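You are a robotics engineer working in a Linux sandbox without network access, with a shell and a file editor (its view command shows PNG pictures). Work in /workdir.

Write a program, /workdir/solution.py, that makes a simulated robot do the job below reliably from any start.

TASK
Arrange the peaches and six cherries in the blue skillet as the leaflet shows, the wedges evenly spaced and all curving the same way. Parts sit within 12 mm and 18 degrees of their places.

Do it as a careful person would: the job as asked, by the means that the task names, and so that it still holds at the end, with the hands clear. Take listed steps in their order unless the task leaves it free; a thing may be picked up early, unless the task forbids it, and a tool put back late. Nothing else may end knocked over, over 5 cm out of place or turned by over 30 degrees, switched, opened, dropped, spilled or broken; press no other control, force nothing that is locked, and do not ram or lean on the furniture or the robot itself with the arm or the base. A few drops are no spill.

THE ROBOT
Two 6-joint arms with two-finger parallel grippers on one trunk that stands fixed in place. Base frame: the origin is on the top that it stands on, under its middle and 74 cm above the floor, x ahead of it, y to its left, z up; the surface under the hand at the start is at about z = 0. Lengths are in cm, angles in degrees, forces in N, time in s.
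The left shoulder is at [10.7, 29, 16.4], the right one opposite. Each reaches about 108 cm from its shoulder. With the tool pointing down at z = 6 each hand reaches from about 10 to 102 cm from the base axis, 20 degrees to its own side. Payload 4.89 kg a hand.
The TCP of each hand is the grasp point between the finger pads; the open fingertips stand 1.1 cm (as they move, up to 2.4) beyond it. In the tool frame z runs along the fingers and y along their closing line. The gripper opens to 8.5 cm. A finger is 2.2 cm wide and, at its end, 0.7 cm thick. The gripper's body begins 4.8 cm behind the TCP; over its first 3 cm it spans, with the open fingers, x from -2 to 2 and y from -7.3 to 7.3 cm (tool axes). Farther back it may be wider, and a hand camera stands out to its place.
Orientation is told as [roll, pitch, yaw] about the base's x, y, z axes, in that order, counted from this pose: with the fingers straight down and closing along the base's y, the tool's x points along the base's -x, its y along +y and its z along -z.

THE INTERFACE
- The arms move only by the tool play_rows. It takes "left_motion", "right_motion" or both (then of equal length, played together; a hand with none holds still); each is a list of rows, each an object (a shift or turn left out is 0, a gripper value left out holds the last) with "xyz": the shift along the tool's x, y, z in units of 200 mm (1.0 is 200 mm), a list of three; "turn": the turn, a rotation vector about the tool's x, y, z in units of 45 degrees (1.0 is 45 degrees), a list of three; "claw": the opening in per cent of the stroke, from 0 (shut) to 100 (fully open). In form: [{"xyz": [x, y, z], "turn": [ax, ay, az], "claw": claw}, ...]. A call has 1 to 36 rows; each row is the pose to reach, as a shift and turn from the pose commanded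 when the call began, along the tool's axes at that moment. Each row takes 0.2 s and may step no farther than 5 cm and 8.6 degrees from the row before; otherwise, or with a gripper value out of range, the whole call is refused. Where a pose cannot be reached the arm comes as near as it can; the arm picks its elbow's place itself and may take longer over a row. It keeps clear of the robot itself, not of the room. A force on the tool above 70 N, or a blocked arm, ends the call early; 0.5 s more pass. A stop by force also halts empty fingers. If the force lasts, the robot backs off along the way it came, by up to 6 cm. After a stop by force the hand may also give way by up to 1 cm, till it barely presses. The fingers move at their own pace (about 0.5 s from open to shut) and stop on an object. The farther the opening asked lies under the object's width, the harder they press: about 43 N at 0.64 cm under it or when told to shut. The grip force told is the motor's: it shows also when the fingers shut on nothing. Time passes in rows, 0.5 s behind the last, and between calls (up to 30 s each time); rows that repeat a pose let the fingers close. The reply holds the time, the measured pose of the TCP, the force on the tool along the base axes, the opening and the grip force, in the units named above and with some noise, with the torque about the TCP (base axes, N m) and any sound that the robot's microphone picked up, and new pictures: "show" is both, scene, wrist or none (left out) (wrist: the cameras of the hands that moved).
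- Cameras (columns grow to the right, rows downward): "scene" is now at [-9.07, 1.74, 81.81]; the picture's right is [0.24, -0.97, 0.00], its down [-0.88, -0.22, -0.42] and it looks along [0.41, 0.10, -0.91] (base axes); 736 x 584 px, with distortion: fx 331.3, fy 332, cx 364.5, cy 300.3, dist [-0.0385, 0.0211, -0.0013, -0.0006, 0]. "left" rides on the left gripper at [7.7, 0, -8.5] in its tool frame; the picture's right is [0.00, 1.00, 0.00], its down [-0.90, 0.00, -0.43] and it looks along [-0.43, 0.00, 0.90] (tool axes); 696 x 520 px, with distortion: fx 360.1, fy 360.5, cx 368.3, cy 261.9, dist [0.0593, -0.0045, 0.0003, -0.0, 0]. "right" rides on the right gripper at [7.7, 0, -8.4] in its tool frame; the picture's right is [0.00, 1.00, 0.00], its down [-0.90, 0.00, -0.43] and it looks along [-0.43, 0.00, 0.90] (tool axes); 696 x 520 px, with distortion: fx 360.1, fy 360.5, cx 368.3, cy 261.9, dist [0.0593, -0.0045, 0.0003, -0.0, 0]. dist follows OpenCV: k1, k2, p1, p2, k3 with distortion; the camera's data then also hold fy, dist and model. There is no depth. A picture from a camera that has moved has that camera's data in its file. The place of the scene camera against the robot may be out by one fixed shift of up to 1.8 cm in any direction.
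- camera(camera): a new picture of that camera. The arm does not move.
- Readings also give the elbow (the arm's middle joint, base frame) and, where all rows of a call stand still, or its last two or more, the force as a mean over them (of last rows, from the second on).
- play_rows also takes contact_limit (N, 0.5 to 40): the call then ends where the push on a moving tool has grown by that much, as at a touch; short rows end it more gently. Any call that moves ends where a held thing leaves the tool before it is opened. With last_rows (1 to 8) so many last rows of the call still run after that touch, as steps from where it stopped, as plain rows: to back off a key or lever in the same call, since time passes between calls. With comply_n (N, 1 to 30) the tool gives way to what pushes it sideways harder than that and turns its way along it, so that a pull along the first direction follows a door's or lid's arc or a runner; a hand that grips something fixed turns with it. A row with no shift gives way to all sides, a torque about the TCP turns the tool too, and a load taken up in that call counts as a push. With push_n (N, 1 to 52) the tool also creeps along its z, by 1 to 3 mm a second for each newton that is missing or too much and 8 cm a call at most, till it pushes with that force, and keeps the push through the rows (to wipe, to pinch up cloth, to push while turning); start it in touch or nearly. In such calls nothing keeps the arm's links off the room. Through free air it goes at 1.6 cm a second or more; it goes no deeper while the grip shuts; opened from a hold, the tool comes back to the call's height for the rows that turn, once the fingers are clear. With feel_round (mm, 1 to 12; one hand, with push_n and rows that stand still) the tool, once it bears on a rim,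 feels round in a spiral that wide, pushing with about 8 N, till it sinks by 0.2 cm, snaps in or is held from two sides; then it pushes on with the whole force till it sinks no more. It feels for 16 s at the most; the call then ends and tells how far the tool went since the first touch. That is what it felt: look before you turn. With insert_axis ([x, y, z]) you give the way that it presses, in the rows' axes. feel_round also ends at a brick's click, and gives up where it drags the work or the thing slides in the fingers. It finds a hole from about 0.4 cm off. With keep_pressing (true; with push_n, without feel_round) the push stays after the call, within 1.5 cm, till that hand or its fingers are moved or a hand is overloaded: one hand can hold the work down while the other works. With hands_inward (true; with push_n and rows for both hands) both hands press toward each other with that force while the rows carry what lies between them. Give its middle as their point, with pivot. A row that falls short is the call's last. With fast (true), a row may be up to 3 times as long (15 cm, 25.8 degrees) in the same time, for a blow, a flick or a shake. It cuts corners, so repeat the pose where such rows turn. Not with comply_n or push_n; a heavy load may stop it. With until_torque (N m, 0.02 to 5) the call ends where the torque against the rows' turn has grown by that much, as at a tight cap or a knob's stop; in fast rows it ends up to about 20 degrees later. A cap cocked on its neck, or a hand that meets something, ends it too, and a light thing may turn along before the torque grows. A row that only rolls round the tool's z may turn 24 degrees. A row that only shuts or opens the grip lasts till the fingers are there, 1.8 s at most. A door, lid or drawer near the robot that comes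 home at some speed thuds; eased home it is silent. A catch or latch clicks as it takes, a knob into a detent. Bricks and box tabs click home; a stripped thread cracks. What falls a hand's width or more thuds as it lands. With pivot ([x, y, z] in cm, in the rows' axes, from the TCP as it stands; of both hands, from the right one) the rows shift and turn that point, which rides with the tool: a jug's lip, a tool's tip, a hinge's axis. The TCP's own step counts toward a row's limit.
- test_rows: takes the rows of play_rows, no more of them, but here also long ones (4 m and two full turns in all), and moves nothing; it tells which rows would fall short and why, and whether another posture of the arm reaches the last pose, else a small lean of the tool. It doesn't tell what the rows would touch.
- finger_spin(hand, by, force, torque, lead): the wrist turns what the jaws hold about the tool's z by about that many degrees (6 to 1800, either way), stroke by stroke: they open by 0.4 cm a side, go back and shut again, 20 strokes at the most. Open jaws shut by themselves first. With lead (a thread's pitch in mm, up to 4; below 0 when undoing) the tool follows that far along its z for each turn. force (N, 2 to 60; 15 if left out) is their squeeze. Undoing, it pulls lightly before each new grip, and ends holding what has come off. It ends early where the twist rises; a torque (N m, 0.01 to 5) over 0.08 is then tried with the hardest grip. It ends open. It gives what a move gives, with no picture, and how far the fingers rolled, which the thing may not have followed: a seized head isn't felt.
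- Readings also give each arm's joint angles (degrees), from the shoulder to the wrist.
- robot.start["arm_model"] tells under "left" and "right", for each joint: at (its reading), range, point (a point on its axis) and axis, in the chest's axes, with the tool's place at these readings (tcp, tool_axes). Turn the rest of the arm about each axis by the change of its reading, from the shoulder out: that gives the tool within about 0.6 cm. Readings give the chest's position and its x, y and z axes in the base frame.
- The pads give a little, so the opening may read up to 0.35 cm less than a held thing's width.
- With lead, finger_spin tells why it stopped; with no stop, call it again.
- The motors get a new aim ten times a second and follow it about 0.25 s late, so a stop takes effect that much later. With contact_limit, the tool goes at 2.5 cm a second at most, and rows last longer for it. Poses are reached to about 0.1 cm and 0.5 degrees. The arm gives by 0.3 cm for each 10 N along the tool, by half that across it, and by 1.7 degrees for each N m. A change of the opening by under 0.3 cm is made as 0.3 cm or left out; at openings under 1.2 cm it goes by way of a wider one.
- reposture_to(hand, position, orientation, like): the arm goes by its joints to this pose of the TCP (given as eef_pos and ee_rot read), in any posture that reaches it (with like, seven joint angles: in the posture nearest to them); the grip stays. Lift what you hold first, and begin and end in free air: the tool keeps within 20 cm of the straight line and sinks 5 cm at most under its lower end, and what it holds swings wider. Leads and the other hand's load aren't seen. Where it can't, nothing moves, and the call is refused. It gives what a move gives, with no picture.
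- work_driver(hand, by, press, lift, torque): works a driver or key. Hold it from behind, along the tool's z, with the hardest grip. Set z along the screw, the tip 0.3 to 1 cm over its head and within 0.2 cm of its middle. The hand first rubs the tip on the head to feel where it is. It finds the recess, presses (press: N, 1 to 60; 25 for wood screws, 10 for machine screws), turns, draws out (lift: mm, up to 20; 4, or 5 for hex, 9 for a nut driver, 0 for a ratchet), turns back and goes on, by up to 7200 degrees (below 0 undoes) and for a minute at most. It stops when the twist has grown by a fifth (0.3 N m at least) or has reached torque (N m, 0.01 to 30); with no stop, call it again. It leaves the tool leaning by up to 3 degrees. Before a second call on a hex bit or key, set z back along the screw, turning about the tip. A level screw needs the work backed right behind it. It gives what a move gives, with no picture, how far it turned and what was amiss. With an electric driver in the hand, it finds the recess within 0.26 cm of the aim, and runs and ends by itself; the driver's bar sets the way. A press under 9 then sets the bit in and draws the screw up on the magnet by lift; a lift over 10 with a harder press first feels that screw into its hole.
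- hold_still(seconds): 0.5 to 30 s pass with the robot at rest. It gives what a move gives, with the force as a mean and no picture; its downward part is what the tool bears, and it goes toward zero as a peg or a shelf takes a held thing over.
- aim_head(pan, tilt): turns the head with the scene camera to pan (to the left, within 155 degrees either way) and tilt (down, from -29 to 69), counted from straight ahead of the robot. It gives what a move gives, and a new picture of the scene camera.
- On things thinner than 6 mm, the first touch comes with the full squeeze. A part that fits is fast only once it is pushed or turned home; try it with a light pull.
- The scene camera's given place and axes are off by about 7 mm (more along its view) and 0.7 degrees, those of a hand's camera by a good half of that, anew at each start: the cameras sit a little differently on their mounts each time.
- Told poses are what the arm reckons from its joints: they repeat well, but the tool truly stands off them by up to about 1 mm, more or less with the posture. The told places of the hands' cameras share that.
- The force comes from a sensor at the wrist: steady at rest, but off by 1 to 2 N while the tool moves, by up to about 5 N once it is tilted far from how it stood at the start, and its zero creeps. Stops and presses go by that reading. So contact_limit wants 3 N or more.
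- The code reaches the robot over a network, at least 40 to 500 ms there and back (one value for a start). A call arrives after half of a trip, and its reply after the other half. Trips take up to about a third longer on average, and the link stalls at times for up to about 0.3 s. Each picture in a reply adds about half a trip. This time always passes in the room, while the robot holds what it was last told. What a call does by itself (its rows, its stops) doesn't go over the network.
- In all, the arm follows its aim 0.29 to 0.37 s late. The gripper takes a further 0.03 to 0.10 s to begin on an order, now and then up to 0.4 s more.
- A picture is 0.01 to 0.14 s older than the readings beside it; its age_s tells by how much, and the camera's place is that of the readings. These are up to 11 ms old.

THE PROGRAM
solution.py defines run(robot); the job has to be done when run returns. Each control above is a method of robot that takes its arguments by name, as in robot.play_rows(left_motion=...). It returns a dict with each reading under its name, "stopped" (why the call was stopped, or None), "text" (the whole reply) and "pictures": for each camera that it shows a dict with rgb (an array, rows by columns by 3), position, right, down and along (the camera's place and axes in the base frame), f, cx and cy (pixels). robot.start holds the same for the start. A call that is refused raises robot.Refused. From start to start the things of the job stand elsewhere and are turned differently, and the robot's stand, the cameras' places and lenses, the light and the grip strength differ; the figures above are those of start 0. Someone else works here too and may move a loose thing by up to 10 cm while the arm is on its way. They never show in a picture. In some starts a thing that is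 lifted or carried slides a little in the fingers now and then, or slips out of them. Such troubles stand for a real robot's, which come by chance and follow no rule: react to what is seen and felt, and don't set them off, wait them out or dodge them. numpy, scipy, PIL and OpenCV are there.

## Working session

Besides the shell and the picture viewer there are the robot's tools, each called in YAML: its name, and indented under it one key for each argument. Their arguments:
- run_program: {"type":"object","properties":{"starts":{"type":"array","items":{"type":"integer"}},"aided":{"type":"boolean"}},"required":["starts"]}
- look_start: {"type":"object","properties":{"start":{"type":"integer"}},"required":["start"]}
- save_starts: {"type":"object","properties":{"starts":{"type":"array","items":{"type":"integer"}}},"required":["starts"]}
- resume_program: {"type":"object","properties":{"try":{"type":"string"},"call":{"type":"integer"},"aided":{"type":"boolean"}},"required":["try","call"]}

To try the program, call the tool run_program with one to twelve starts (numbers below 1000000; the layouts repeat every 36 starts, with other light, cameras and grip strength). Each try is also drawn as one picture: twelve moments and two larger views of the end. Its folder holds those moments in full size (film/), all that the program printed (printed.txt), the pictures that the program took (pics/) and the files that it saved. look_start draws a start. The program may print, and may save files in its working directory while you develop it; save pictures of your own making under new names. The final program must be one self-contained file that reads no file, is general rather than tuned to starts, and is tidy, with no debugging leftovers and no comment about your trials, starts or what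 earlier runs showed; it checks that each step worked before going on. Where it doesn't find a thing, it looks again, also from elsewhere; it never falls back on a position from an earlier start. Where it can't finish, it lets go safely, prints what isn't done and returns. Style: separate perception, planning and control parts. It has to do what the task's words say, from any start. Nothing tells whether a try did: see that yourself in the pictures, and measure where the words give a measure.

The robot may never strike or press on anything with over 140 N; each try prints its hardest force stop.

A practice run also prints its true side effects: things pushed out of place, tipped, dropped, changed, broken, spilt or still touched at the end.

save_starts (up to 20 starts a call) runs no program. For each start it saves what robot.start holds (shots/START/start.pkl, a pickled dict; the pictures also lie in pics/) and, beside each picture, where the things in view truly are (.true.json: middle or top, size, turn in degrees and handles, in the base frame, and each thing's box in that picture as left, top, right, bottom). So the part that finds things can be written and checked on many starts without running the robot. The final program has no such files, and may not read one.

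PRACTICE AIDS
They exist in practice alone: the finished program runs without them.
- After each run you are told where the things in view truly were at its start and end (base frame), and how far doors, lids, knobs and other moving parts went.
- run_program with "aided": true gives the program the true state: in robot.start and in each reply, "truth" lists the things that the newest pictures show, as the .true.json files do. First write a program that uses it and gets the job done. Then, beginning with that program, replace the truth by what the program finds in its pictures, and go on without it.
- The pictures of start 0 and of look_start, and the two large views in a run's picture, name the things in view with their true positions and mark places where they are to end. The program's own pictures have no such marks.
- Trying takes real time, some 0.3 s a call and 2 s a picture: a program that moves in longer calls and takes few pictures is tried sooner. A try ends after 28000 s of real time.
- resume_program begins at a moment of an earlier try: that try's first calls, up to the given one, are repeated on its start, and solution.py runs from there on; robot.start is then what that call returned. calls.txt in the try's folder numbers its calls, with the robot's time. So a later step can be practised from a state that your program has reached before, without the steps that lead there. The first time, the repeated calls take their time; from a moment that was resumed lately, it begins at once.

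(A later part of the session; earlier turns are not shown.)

run_program:
  starts: [24,12,6]
  aided: true

```text
start 24: the program ran to its end; ended at 1444 s after 1271 calls; force stops 0; side effects: none; picture: runs/056_start24/film.png
truly, at the start (base frame, cm): peach wedge middle [23.7, 35.8, 1.1], turned -2.0 degrees; peach wedge middle [23.5, 30.3, 1.1], turned 2.0 degrees; peach wedge middle [23.2, 24.8, 1.1], turned -8.0 degrees; peach wedge middle [23.0, 19.3, 1.1], turned 1.0 degrees; peach wedge middle [22.7, 13.8, 1.1], turned -1.0 degrees; peach wedge middle [32.9, 35.4, 1.1], turned -8.0 degrees; peach wedge middle [32.7, 29.9, 1.1], turned 3.0 degrees; peach wedge middle [32.4, 24.4, 1.1], turned -5.0 degrees; peach wedge middle [32.2, 18.9, 1.1], turned -5.0 degrees; peach wedge middle [31.9, 13.4, 1.1], turned 3.0 degrees; peach half middle [28.3, -29.9, 1.7], turned -58.0 degrees; candied cherry middle [29.6, -36.4, 1.3], turned -58.0 degrees; candied cherry middle [31.9, -40.2, 1.3], turned -8.0 degrees; candied cherry middle [34.2, -43.9, 1.3], turned 42.0 degrees; candied cherry middle [33.7, -33.9, 1.3], turned 92.0 degrees; candied cherry middle [36.0, -37.6, 1.3], turned 142.0 degrees
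truly, at the end (base frame, cm): peach wedge middle [23.7, 35.8, 1.1], turned -2.0 degrees; peach wedge middle [23.5, 30.3, 1.1], turned 2.0 degrees; peach wedge middle [23.3, 24.8, 1.1], turned -8.0 degrees; peach wedge middle [23.0, 19.3, 1.1], turned 1.0 degrees; peach wedge middle [22.8, 13.8, 1.1], turned -1.0 degrees; peach wedge middle [32.9, 35.4, 1.1], turned -8.0 degrees; peach wedge middle [32.7, 29.9, 1.1], turned 3.0 degrees; peach wedge middle [30.6, -15.5, 1.5], turned 106.0 degrees; peach wedge middle [36.8, -8.5, 1.5], turned -5.0 degrees; peach wedge middle [35.2, -13.1, 1.5], turned 139.0 degrees; peach half middle [29.2, -7.8, 2.1], turned -30.0 degrees; candied cherry middle [29.6, -37.5, 1.3], turned -58.0 degrees; candied cherry middle [32.0, -41.1, 1.3], turned -8.0 degrees; candied cherry middle [34.3, -45.0, 1.3], turned 42.0 degrees; candied cherry middle [33.7, -35.0, 1.3], turned 92.0 degrees; candied cherry middle [36.0, -38.7, 1.3], turned 142.0 degrees
Trouble: thrown.
Trouble: thrown.
Trouble: thrown.
Trouble: a fingertip met something on its way down.
Trouble: a fingertip met something on its way down.
Trouble: a fingertip met something on its way down.
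Trouble: a finger met something at the peach wedge.
Trouble: thrown.
Trouble: the jaws did not get the horns of the peach wedge.
Trouble: the peach wedge does not lie as it should.
Trouble: the peach wedge does not lie as it should.
Trouble: thrown.
Trouble: a finger met something at the peach wedge.
Trouble: a finger met something at the peach wedge.
Trouble: thrown.
DRILL DONE
Not done: 7 of 10 places for a peach wedge are not filled.
TIME UP
skillet [29.15 -7.87] -40.6 real 2009 cpu 62 drops 6

start 12: the program ran to its end; ended at 1475 s after 1180 calls; force stops 0; side effects: none; picture: runs/056_start12/film.png
truly, at the start (base frame, cm): peach wedge middle [29.7, 36.5, 1.1], turned -20.0 degrees; peach wedge middle [27.7, 31.3, 1.1], turned -16.0 degrees; peach wedge middle [25.8, 26.2, 1.1], turned -26.0 degrees; peach wedge middle [23.9, 21.0, 1.1], turned -17.0 degrees; peach wedge middle [22.0, 15.8, 1.1], turned -19.0 degrees; peach wedge middle [38.3, 33.3, 1.1], turned -26.0 degrees; peach wedge middle [36.4, 28.1, 1.1], turned -15.0 degrees; peach wedge middle [34.4, 22.9, 1.1], turned -23.0 degrees; peach wedge middle [32.5, 17.8, 1.1], turned -23.0 degrees; peach wedge middle [30.6, 12.6, 1.1], turned -15.0 degrees; peach half middle [22.6, -28.9, 1.7], turned -85.0 degrees; candied cherry middle [20.8, -35.3, 1.3], turned -85.0 degrees; candied cherry middle [21.2, -39.7, 1.3], turned -35.0 degrees; candied cherry middle [21.6, -44.1, 1.3], turned 15.0 degrees; candied cherry middle [25.6, -34.9, 1.3], turned 65.0 degrees; candied cherry middle [26.0, -39.3, 1.3], turned 115.0 degrees
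truly, at the end (base frame, cm): peach wedge middle [36.9, -9.4, 1.5], turned -5.0 degrees; peach wedge middle [23.5, -3.3, 1.5], turned 140.0 degrees; peach wedge middle [21.5, -7.7, 1.5], turned -4.0 degrees; peach wedge middle [36.0, -4.5, 1.5], turned 32.0 degrees; peach wedge middle [22.6, -12.4, 1.5], turned -148.0 degrees; peach wedge middle [26.1, -15.8, 1.5], turned 68.0 degrees; peach wedge middle [28.9, -7.3, 3.8], turned -163.0 degrees; peach wedge middle [46.7, 8.9, 0.6], turned -91.0 degrees; peach wedge middle [31.2, -16.1, 1.5], turned -76.0 degrees; peach wedge middle [35.4, -13.4, 1.5], turned -40.0 degrees; peach half middle [29.4, -8.4, 2.1], turned -66.0 degrees; candied cherry middle [20.8, -35.6, 1.3], turned -85.0 degrees; candied cherry middle [21.1, -39.9, 1.3], turned -35.0 degrees; candied cherry middle [21.5, -44.3, 1.3], turned 15.0 degrees; candied cherry middle [25.5, -35.1, 1.3], turned 65.0 degrees; candied cherry middle [25.9, -39.5, 1.3], turned 115.0 degrees
Trouble: thrown.
Trouble: the peach wedge slipped out of the jaws.
Trouble: thrown.
Trouble: thrown.
Trouble: thrown.
Trouble: thrown.
Trouble: thrown.
Trouble: the peach wedge slipped out of the jaws.
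Trouble: a peach wedge is missing.
Not done: 2 of 10 places for a peach wedge are not filled.
TIME UP
skillet [29.43 -8.44] -40.3 real 2109 cpu 51 drops 6

start 6: the program ran to its end; ended at 1305 s after 1036 calls; force stops 0; side effects: none; picture: runs/056_start6/film.png
truly, at the start (base frame, cm): peach wedge middle [30.2, 42.3, 1.1], turned -5.0 degrees; peach wedge middle [29.8, 36.8, 1.1], turned 0.0 degrees; peach wedge middle [29.3, 31.3, 1.1], turned -11.0 degrees; peach wedge middle [28.9, 25.8, 1.1], turned -1.0 degrees; peach wedge middle [28.4, 20.4, 1.1], turned -3.0 degrees; peach wedge middle [39.4, 41.5, 1.1], turned -10.0 degrees; peach wedge middle [38.9, 36.1, 1.1], turned 1.0 degrees; peach wedge middle [38.5, 30.6, 1.1], turned -7.0 degrees; peach wedge middle [38.0, 25.1, 1.1], turned -7.0 degrees; peach wedge middle [37.6, 19.6, 1.1], turned 1.0 degrees; peach half middle [26.5, -21.7, 1.7], turned -93.0 degrees; candied cherry middle [23.8, -27.7, 1.3], turned -93.0 degrees; candied cherry middle [23.5, -32.1, 1.3], turned -43.0 degrees; candied cherry middle [23.3, -36.5, 1.3], turned 7.0 degrees; candied cherry middle [28.6, -28.0, 1.3], turned 57.0 degrees; candied cherry middle [28.3, -32.4, 1.3], turned 107.0 degrees
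truly, at the end (base frame, cm): peach wedge middle [23.5, 1.9, 1.5], turned 139.0 degrees; peach wedge middle [22.3, -7.2, 1.5], turned -150.0 degrees; peach wedge middle [37.0, -3.9, 1.5], turned -5.0 degrees; peach wedge middle [28.9, 25.8, 1.1], turned -2.0 degrees; peach wedge middle [28.4, 20.4, 1.1], turned -4.0 degrees; peach wedge middle [32.2, 33.9, 1.7], turned 0.0 degrees; peach wedge middle [26.2, -10.5, 1.5], turned -113.0 degrees; peach wedge middle [37.2, 26.3, 1.1], turned 21.0 degrees; peach wedge middle [30.6, -10.7, 1.5], turned -74.0 degrees; peach wedge middle [35.5, -8.1, 1.5], turned -41.0 degrees; peach half middle [29.4, -3.4, 2.1], turned -80.0 degrees; candied cherry middle [23.7, -29.4, 1.3], turned -94.0 degrees; candied cherry middle [23.4, -33.7, 1.3], turned -44.0 degrees; candied cherry middle [23.1, -38.1, 1.3], turned 6.0 degrees; candied cherry middle [28.5, -29.7, 1.3], turned 56.0 degrees; candied cherry middle [28.2, -34.1, 1.3], turned 106.0 degrees
Trouble: thrown.
Trouble: thrown.
Trouble: thrown.
Trouble: the jaws did not get the horns of the peach wedge.
Trouble: thrown.
Trouble: the peach wedge slipped out of the jaws.
Trouble: thrown.
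Trouble: thrown.
Trouble: the peach wedge slipped out of the jaws.
DRILL DONE
Not done: 4 of 10 places for a peach wedge are not filled.
TIME UP
skillet [29.07 -3.17] -41.1 real 1969 cpu 62 drops 6
```

```bash
cd /workdir; for s in 24 12 6; do echo == $s; python3 tmp/ts.py 056_start$s | grep -v "swivel.*=> w.*tilt 25 z 1.1$" | cut -c1-175; done
```

```text
== 24
2 survey
69 deliver r 0 0
104 THROWN w[29.9 8.7 0.]/-179 r-115 p15 err 0.4 176 tilt 120 z 1.2
136 turn_over L w[29.8 8.2 0.]/-176 r-75 p12 g4.9 => w[33.3 -0.5]/160 err 0.1 -180 tilt 155 z 1.5
180 THROWN nothing new
215 draw [0.4 -3.5 0.] P[31.1 -19.6 5.8]
256 THROWN nothing new
289 L w[21.7 2.8 0.]/-145 rake[[21.4 3.1 0.8] tilt 18 gap 3.6 len 5.0 -> w[18.8 6.8 0.]/-145] => nothing new !
293 TROUBLE a fingertip met something on its way down
314 L w[21.9 2.6 0.]/-146 fork[[24.0 5.1 0.6] tilt 18 gap 1.4 len 1.0 -> w[21.2 1.8 0.]/-146] => w[21.6 2.7 0.]/-140 err 0.1 -179 tilt 155 z 0.6 !
340 L w[21.6 2.7 0.]/-140 rake[[21.1 3.2 1.5] tilt 18 gap 3.6 len 6.0 -> w[17.7 7.2 0.]/-140] => nothing new !
344 TROUBLE a fingertip met something on its way down
365 L w[21.8 2.6 0.]/-140 fork[[23.6 5.3 0.6] tilt 18 gap 1.4 len 1.0 -> w[21.2 1.7 0.]/-140] => w[21.2 2.4 0.]/-139 err 0.0 -180 tilt 155 z 0.6 !
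391 L w[21.2 2.4 0.]/-139 rake[[20.8 2.9 1.4] tilt 18 gap 3.6 len 6.0 -> w[17.2 6.9 0.]/-139] => nothing new !
415 L w[21.0 2.7 0.]/-139 rake[[20.7 3. 0.7] tilt 18 gap 3.6 len 6.0 -> w[17.0 7.2 0.]/-139] => nothing new !
419 TROUBLE a fingertip met something on its way down
440 L w[21.2 2.4 0.]/-139 fork[[22.9 5.2 0.9] tilt 18 gap 1.4 len 1.0 -> w[20.6 1.6 0.]/-139] => w[20.7 2.6 0.]/-139 err 0.0 179 tilt 155 z 0.6 !
466 L w[20.7 2.6 0.]/-139 rake[[20.4 3.0 1.0] tilt 18 gap 3.6 len 6.0 -> w[16.8 7.1 0.]/-139] => w[17.8 5.8 0.]/-144 err 0.1 -180 tilt 155 z 0.6 !
490 L w[17.8 5.8 0.]/-144 swivel[[18.2 6.0 0.4] tilt 18 gap 2.7 len 0.4 -> w[17.8 5.8 0.]/176] => w[18.0 5.8 0.]/-161 err 0.1 -180 tilt 155 z 0.6 !
517 L w[18.0 5.8 0.]/-161 swivel[[18.4 5.8 0.4] tilt 18 gap 2.7 len 0.3 -> w[18.0 5.8 0.]/179] => w[18.2 5.6 0.]/-173 err 0.0 -180 tilt 155 z 0.6 !
549 TROUBLE a finger met something at the peach wedge
570 L w[18.4 5.4 0.]/-173 swivel[[18.8 5.4 0.4] tilt 18 gap 2.7 len 0.3 -> w[18.4 5.4 0.]/167] => w[18.4 5.6 0.]/167 err 0.1 180 tilt 155 z 0.6
607 deliver l 1 0
617 draw [-0.4 3.5 -0.] P[28.6 0.4 5.8]
642 deliver l 1 1
667 THROWN nothing new
702 draw [-2.9 -2.0 0.] P[20.1 -15.1 5.8]
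734 turn_over L w[36.4 6.1 0.]/121 r-85 p12 g0.4
746 TROUBLE the jaws did not get the horns of the peach wedge
778 L w[36.1 5.4 0.]/115 swivel[[36.1 5.0 0.4] tilt 18 gap 2.7 len 0.3 -> w[36.1 5.4 0.]/85] => w[36.0 5.2 0.]/84 err 0.4 4 tilt 60 z 1.2
807 TROUBLE the peach wedge does not lie as it should
877 L w[35.9 5.3 0.]/83 r0 p0 blade[[33.2 5.6 0.1] tilt 0 gap 0.0 len 2.0 -> w[37.9 5.0 0.]/83] => w[38.1 5.2 0.]/82 r-80 p18 err 0.1 1 tilt 60 z 1.2
898 turn_over L w[38.1 5.2 0.]/82 r-80 p18 g5.1 => w[31.6 15.7 0.5]/-11 err 0.0 0 tilt 25 z 1.1
928 draw [2.9 2.0 -0.] P[36.5 -3.1 5.8]
957 THROWN nothing new
992 draw [-2.9 -2.0 0.] P[19.7 -14.6 5.8]
1025 TROUBLE a finger met something at the peach wedge
1084 L w[36.2 6.0 0.]/17 r0 p0 blade[[35.6 7.9 1.2] tilt 18 gap 0.0 len 2.0 -> w[36.8 4.1 0.]/17] => w[36.5 5.4 0.]/16 err 0.0 179 tilt 155 z 0.6 !
1120 THROWN nothing new
1157 make_room L w[24.9 6.4 0.]/-43 w[33.3 -5.3]/33
1160 make_room R w[24.9 6.4 0.]/-43 w[33.3 -5.3]/33
1165 loosen L (w[24.9 6.4 0.]/-43)
1169 L w[24.9 6.4 0.]/-43 blade[[20.9 6.2 0.1] tilt 0 gap 0.0 len 4.0 -> w[28.9 6.5 0.]/-43] => w[25.7 6.5 0.]/-50 err 0.1 -179 tilt 155 z 0.6 !
1197 make_room L w[25.7 6.5 0.]/-50 w[33.3 -5.3]/33
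1200 make_room R w[25.7 6.5 0.]/-50 w[33.3 -5.3]/33
1205 loosen L (w[25.7 6.5 0.]/-50)
1209 L w[25.7 6.5 0.]/-50 blade[[28.6 6.8 0.1] tilt 0 gap 0.0 len 8.0 -> w[17.7 5.9 0.]/-50] => w[18.0 5.5 0.]/-67 err 0.1 179 tilt 155 z 0.6
1244 deliver l 1 9
1254 draw [2.9 2.0 -0.] P[36.4 -3.0 5.8]
== 12
2 survey
78 deliver r 0 0
109 deliver l 1 0
130 deliver l 1 9
155 THROWN w[25.9 8.9 0.]/169 r-95 p12 err 0.2 180 tilt 120 z 1.2
187 turn_over L w[26.1 8.8 0.]/170 r-80 p18 g8.6 => w[31.6 16.7 0.5]/168 err 0.0 179 tilt 155 z 1.1
228 deliver l 1 8
230 TROUBLE the peach wedge slipped out of the jaws
276 THROWN nothing new
345 draw [-0.0 -3.6 0.] P[29.7 -19.6 5.8]
372 turn_over L w[26.0 7.4 0.1]/40 r-105 p9 g8.2 => w[31.5 16.1 0.5]/-10 err 0.0 179 tilt 155 z 1.1
403 draw [0.0 3.6 -0.] P[29.7 0.5 5.8]
428 deliver l 1 8
451 THROWN half[29.6 -8.1 0.9]/0 err 0.1 0 tilt 0 z 2.1
485 THROWN nothing new
529 deliver l 1 1
552 THROWN nothing new
587 draw [0.1 -3.5 0.] P[30.2 -19.8 5.8]
615 L w[28.8 6.4 0.]/140 swivel[[29.0 6.0 0.4] tilt 18 gap 2.7 len 0.3 -> w[28.8 6.4 0.]/120] => w[28.8 6.1 0.]/129 err 0.0 0 tilt 25 z 0.6 !
640 L w[28.8 6.1 0.]/129 swivel[[29.0 5.7 0.7] tilt 18 gap 2.4 len 0.5 -> w[28.8 6.1 0.]/109] => w[28.8 5.7 0.]/114 err 0.1 1 tilt 25 z 0.6
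680 deliver l 1 7
682 TROUBLE the peach wedge slipped out of the jaws
703 draw [-0.1 3.5 -0.] P[28.8 0.2 5.8]
740 deliver l 1 5
802 deliver l 1 7
846 deliver l 1 2
855 turn_over L w[34.5 10.5 0.5]/-122 r-85 p-15 g8.7 => w[30.0 16.4 0.5]/-62 err 0.1 -180 tilt 155 z 1.1
900 deliver l 1 6
907 search peach wedge
1090 TROUBLE a peach wedge is missing
1107 search peach wedge
== 6
2 survey
69 deliver r 0 0
100 deliver l 1 0
121 deliver l 1 9
146 THROWN nothing new
181 draw [-0.2 -3.5 0.] P[29.1 -14.6 5.8]
208 turn_over L w[30.7 12.2 0.]/144 r-110 p-18 g4.6 => w[37.2 28.9 0.5]/150 err 0.1 -1 tilt 25 z 1.1
240 draw [0.2 3.5 -0.] P[30.4 5.8 5.8]
269 THROWN nothing new
304 draw [0.1 -3.6 0.] P[30.0 -14.1 5.8]
331 turn_over L w[25.0 12.9 0.]/57 r-110 p18 g5.9 => w[37.3 25.7 0.5]/25 err 0.0 -1 tilt 25 z 1.1
362 draw [-0.1 3.6 -0.] P[29.2 5.8 5.8]
387 deliver l 1 8
410 THROWN w[20.0 12.4 0.]/-52 err 1.4 180 tilt 120 z 1.2
445 draw [0.1 -3.5 0.] P[30.0 -14.4 5.8]
472 turn_over L w[20.4 11.0 0.]/-50 r-80 p21 g0.1
484 TROUBLE the jaws did not get the horns of the peach wedge
515 turn_over L w[20.5 11.0 0.]/-50 r-85 p12 g8.0 => w[36.7 32.6 0.5]/7 err 0.0 -179 tilt 155 z 1.1
549 draw [-0.1 3.5 -0.] P[28.8 5.6 5.8]
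578 THROWN nothing new
608 deliver l 1 1
630 TROUBLE the peach wedge slipped out of the jaws
672 deliver l 1 7
695 THROWN nothing new
743 THROWN w[25.1 14.8 0.]/-101 err 1.3 1 tilt 90 z 1.2
799 turn_over L w[17.1 7.0 0.]/53 r-110 p-18 g3.8 => w[32.1 33.8 0.5]/-179 r-85 p15 err 0.0 -179 tilt 120 z 1.7
832 draw [-0.0 -3.6 0.] P[29.1 -14.7 5.8]
871 turn_over L w[24.9 13.5 0.]/-100 r-115 p18 g3.6 => nothing new
885 TROUBLE the peach wedge slipped out of the jaws
906 draw [0.0 3.6 -0.] P[29.2 5.5 5.8]
945 deliver l 1 9
955 L w[20.6 1.1]/16 blade[[19.9 3.4 2.1] tilt 18 gap 0.0 len 4.0 -> w[21.7 -2.7]/16] => w[20.7 0.5]/16 err 0.0 -1 tilt 25 z 1.5 !
991 L w[20.7 0.5]/16 swivel[[20.3 0.5 1.3] tilt 18 gap 2.7 len 0.4 -> w[20.7 0.5]/-24] => w[20.8 0.5]/-24 err 0.0 -0 tilt 25 z 1.5
1025 deliver l 1 5
```

```bash
cd /workdir; mkdir -p tmp/src_v7 && cp src/*.py tmp/src_v7/; wc src/*.py; cat src/10_geometry.py src/20_things.py
```

```text
  120   475  3993 src/10_geometry.py
  166   844  6923 src/20_things.py
  176  1022  8476 src/30_pictures.py
  238  1522 12147 src/35_fruit.py
  614  3945 31521 src/40_planning.py
  243  1159 10948 src/50_control.py
  407  2051 19928 src/60_job.py
 1964 11018 93936 total
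"""Lay a peach half, ten peach wedges and six cherries in the skillet as the leaflet shows.

Lengths are in cm, angles in degrees, forces in N, places in the robot's base frame.
The parts of this file are: geometry, perception, planning, control and the job itself.
"""
import math
import re
from collections import Counter
from contextlib import suppress
from dataclasses import dataclass, field, replace
from functools import cached_property, partial
from itertools import islice, product, starmap

import cv2
import numpy as np
from scipy.optimize import least_squares
from scipy.spatial.transform import Rotation

# ======================================================================================
# Geometry
# ======================================================================================

X_AXIS, Y_AXIS, UP = np.eye(3)
TOOL_DOWN = np.diag([-1.0, 1.0, -1.0])


def turn(axis, degrees):
    """The rotation about a unit axis."""
    x, y, z = axis
    cross = np.array([[0, -z, y], [z, 0, -x], [-y, x, 0]])
    angle = math.radians(degrees)
    return np.eye(3) + math.sin(angle) * cross + (1 - math.cos(angle)) * cross @ cross


def heading(degrees):
    """The level unit vector at this bearing."""
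    return np.array([math.cos(math.radians(degrees)), math.sin(math.radians(degrees)), 0.0])


def bearing(vector):
    return math.degrees(math.atan2(vector[1], vector[0]))


def wrap(degrees):
    return (degrees + 180) % 360 - 180


def apart(a, b):
    """The level distance between two points."""
    return math.hypot(a[0] - b[0], a[1] - b[1])


def tipping(back):
    """The least rotation that brings the vertical onto the unit vector `back`."""
    axis = np.cross(UP, back)
    sine = np.linalg.norm(axis)
    return np.eye(3) if sine < 1e-9 else turn(axis / sine, math.degrees(math.atan2(sine, back[2])))


@dataclass
class Pose:
    """A place of the TCP and the tool's axes (the columns of R)."""
    p: np.ndarray
    R: np.ndarray

    def shifted(self, shift):
        return Pose(self.p + shift, self.R)

    def raised(self, height):
        return self.shifted(UP * height)

    def to_base(self, points):
        return self.p + np.asarray(points) @ self.R.T

    @property
    def back(self):
        """The direction from the fingertips to the wrist."""
        return -self.R[:, 2]

    @property
    def spin(self):
        """The yaw that the tool would have if it were stood upright."""
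        return bearing(tipping(self.back).T @ -self.R[:, 0])


def mismatch(a, b):
    """How far two poses differ, five degrees counting as a centimetre."""
    return np.linalg.norm(a.p - b.p) + math.degrees(Rotation.from_matrix(a.R.T @ b.R).magnitude()) / 5


def tool_axes(spin, tilt=0.0, toward=0.0):
    """The tool spun about the vertical, then tilted with its wrist toward a bearing."""
    return turn(heading(toward + 90), tilt) @ turn(UP, spin) @ TOOL_DOWN


def around(count):
    """So many level unit vectors, evenly spread from bearing 0."""
    angles = np.linspace(0, 2 * math.pi, count, endpoint=False)
    return np.column_stack([np.cos(angles), np.sin(angles), np.zeros(count)])


def inside_by(polygon, point):
    """How far a point lies inside a level polygon; below zero if it lies outside."""
    return cv2.pointPolygonTest(np.float32(polygon[:, :2]), (float(point[0]), float(point[1])), True)


def convex_outline(points):
    """The corners of the level hull of these points, counterclockwise."""
    return points[cv2.convexHull(np.float32(points[:, :2]), returnPoints=False)[:, 0]] * [1, 1, 0]


def outward_normals(outline):
    sides = np.roll(outline, -1, axis=0) - outline
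    return np.cross(sides, UP) / np.linalg.norm(sides, axis=1)[:, None]


def along_outline(polygon, spacing):
    """Points on the sides of a closed polygon, no farther apart than the spacing."""
    return np.vstack([np.linspace(a, b, math.ceil(apart(a, b) / spacing) + 1)
                      for a, b in zip(polygon, np.roll(polygon, -1, axis=0))])


# ======================================================================================
# The things and the leaflet's pattern
# ======================================================================================

RIM_RADIUS, RIM_HEIGHT, RIM_WIDTH = 13.52, 4.5, 0.35
CARAMEL_RADIUS, CARAMEL_HEIGHT = 12.15, 0.9
HANDLE_REACH, HANDLE_HEIGHT, HANDLE_TOP = 25.8, 4.5, 5.9
TRAY_FLOOR, TRAY_RIM_HEIGHT = 0.5, 1.3
STRAYING = 12.0  # how far from the dishes fruit is looked for


def wedge_surface():
    """A wedge that lies on a cut face, its length along x and its rounded back toward +y."""
    x = np.linspace(-3.0, 3.0, 13)[:, None]
    outer = np.sqrt(3.24 ** 2 - x ** 2) - 0.68
    inner = np.minimum(outer, 0.63 * (1 - (x / 3.0) ** 2))
    radius = np.hstack([inner, (inner + outer) / 2, outer, outer, outer, outer, (inner + outer) / 2, inner])
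    angle = np.radians([0, 0, 0, 17, 33, 50, 50, 50])
    return np.dstack([x + 0 * radius, radius * np.cos(angle) - 1.28, radius * np.sin(angle)])


def round_surface(profile):
    """The body that a list of (radius, height) sweeps about the vertical."""
    return np.array([around(20) * radius + UP * height for radius, height in profile])


@dataclass(frozen=True, eq=False)
class Kind:
    """A kind of fruit: its shape (as rings of points) and the openings of the jaws for it."""
    name: str
    surface: np.ndarray
    middle: float
    least_area: float
    least_agreement: float
    open_gap: float
    near_gap: float
    held_gap: float
    asked_gap: float
    release_gap: float


HALF = Kind('peach half', round_surface([(0.9, 0), (1.9, 0.6), (2.55, 1.4), (2.8, 2.3), (1.5, 2.3)]),
            middle=1.2, least_area=11.5, least_agreement=-0.15,
            open_gap=7.0, near_gap=5.8, held_gap=5.1, asked_gap=4.7, release_gap=6.6)
WEDGE = Kind('peach wedge', wedge_surface(),
             middle=0.6, least_area=2.5, least_agreement=0.5,
             open_gap=3.0, near_gap=1.9, held_gap=1.55, asked_gap=1.25, release_gap=2.4)
CHERRY = Kind('cherry', round_surface([(0.35, 0), (0.72, 0.35), (0.87, 0.85), (0.72, 1.35), (0.35, 1.65)]),
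              middle=0.85, least_area=0.6, least_agreement=0.25,
              open_gap=2.8, near_gap=2.15, held_gap=1.7, asked_gap=1.45, release_gap=2.3)
HOLLOW_RADIUS, HOLLOW_FLOOR = 1.5, 1.4


@dataclass(eq=False)
class Piece:
    """A piece of fruit, or a place for one. `at` lies under its middle, level with its lowest point.

    A piece lies askew if it is propped up or turned over. A wedge can rest on its rounded back like a boat.
    """
    kind: Kind
    at: np.ndarray
    yaw: float = 0.0
    roll: float = 0.0
    pitch: float = 0.0
    askew: bool = False

    @property
    def is_boat(self):
        return self.kind is WEDGE and self.roll < -60

    @property
    def horns(self):
        """The two ends of a wedge."""
        return self.surface[[0, -1]].mean(axis=1)

    @property
    def points(self):
        return self.surface.reshape(-1, 3)

    @cached_property
    def surface(self):
        axes = turn(UP, self.yaw) @ turn(Y_AXIS, self.pitch) @ turn(X_AXIS, self.roll)
        shape = (self.kind.surface - UP * self.kind.middle) @ axes.T
        return shape + self.at - UP * shape[..., 2].min()


SAME, AIMED, ALLOWED = (0.45, 8.0), (0.6, 9.0), (1.0, 15.0)  # how far off and how far turned a piece may lie


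def fits(piece, place, tolerance):
    distance, angle = tolerance
    turned = abs(wrap(piece.yaw - place.yaw)) if place.kind is WEDGE else 0
    return piece.kind is place.kind and apart(piece.at, place.at) <= distance and turned <= angle


@dataclass
class Skillet:
    centre: np.ndarray
    handle: float

    def place(self, kind, radius, angle):
        """A place on the caramel; the angle counts from the handle."""
        direction = self.handle + angle
        return Piece(kind, self.centre + radius * heading(direction) + UP * CARAMEL_HEIGHT, direction)


@dataclass
class World:
    """What is known of the worktop. A tray is given by its four corners."""
    skillet: Skillet
    trays: list = field(default_factory=list)
    pieces: list = field(default_factory=list)

    def pattern(self):
        """The places of the leaflet, grouped into its steps. The first cherry goes into the half's hollow."""
        middle = self.skillet.place(HALF, 0, 0)
        half = self.nearest(HALF, middle.at, 1.0) or middle
        return [[middle],
                [self.skillet.place(WEDGE, 7.8, angle) for angle in range(0, 360, 36)],
                [Piece(CHERRY, half.at + UP * 2.0)]
                + [self.skillet.place(CHERRY, 10.3, angle) for angle in range(18, 360, 72)]]

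    def in_skillet(self, point):
        return apart(point, self.skillet.centre) < CARAMEL_RADIUS + 0.6

    def beside_skillet(self, point, within):
        """Whether a point lies on the worktop, no farther than this from under the skillet's rim."""
        return not self.on_a_dish(point) and apart(point, self.skillet.centre) < RIM_RADIUS + within

    def floor_at(self, point):
        if self.in_skillet(point):
            return CARAMEL_HEIGHT
        return TRAY_FLOOR if any(inside_by(tray, point) > 0 for tray in self.trays) else 0.0

    def support_at(self, point, kind):
        """The height at which a piece rests here; a cherry may sit in the half's hollow."""
        half = self.nearest(HALF, point, HOLLOW_RADIUS) if kind is CHERRY else None
        return half.at[2] + HOLLOW_FLOOR if half else self.floor_at(point)

    def on_a_dish(self, point):
        return self.floor_at(point) > 0

    def near_a_dish(self, point, within):
        """Whether a point lies no farther than this outside the rim of a dish; below zero, so far inside it."""
        return (apart(point, self.skillet.centre) < RIM_RADIUS + within
                or any(inside_by(tray, point) > -within for tray in self.trays))

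    def dishes_outline(self):
        """The convex outline round the skillet and the trays."""
        return convex_outline(np.vstack([self.skillet.centre + around(24) * (RIM_RADIUS + RIM_WIDTH), *self.trays]))

    def far_side(self):
        """Points on that part of the dishes' outline which faces away from the robot, toward the leaflet."""
        outline = self.dishes_outline()
        return np.array([point for point in along_outline(outline, 2.0) if inside_by(outline, point + X_AXIS) < -0.8])

    def may_hold_fruit(self, point):
        """Whether fruit may have strayed here: near the dishes, but not behind them, where the leaflet shows fruit."""
        abreast = min(self.far_side(), key=lambda edge: abs(edge[1] - point[1]))
        return self.near_a_dish(point, STRAYING if point[0] < abreast[0] + 1 else 0)

    def nearest(self, kind, point, within):
        near = [piece for piece in self.pieces if piece.kind is kind and apart(piece.at, point) < within]
        return min(near, key=lambda piece: apart(piece.at, point), default=None)
```

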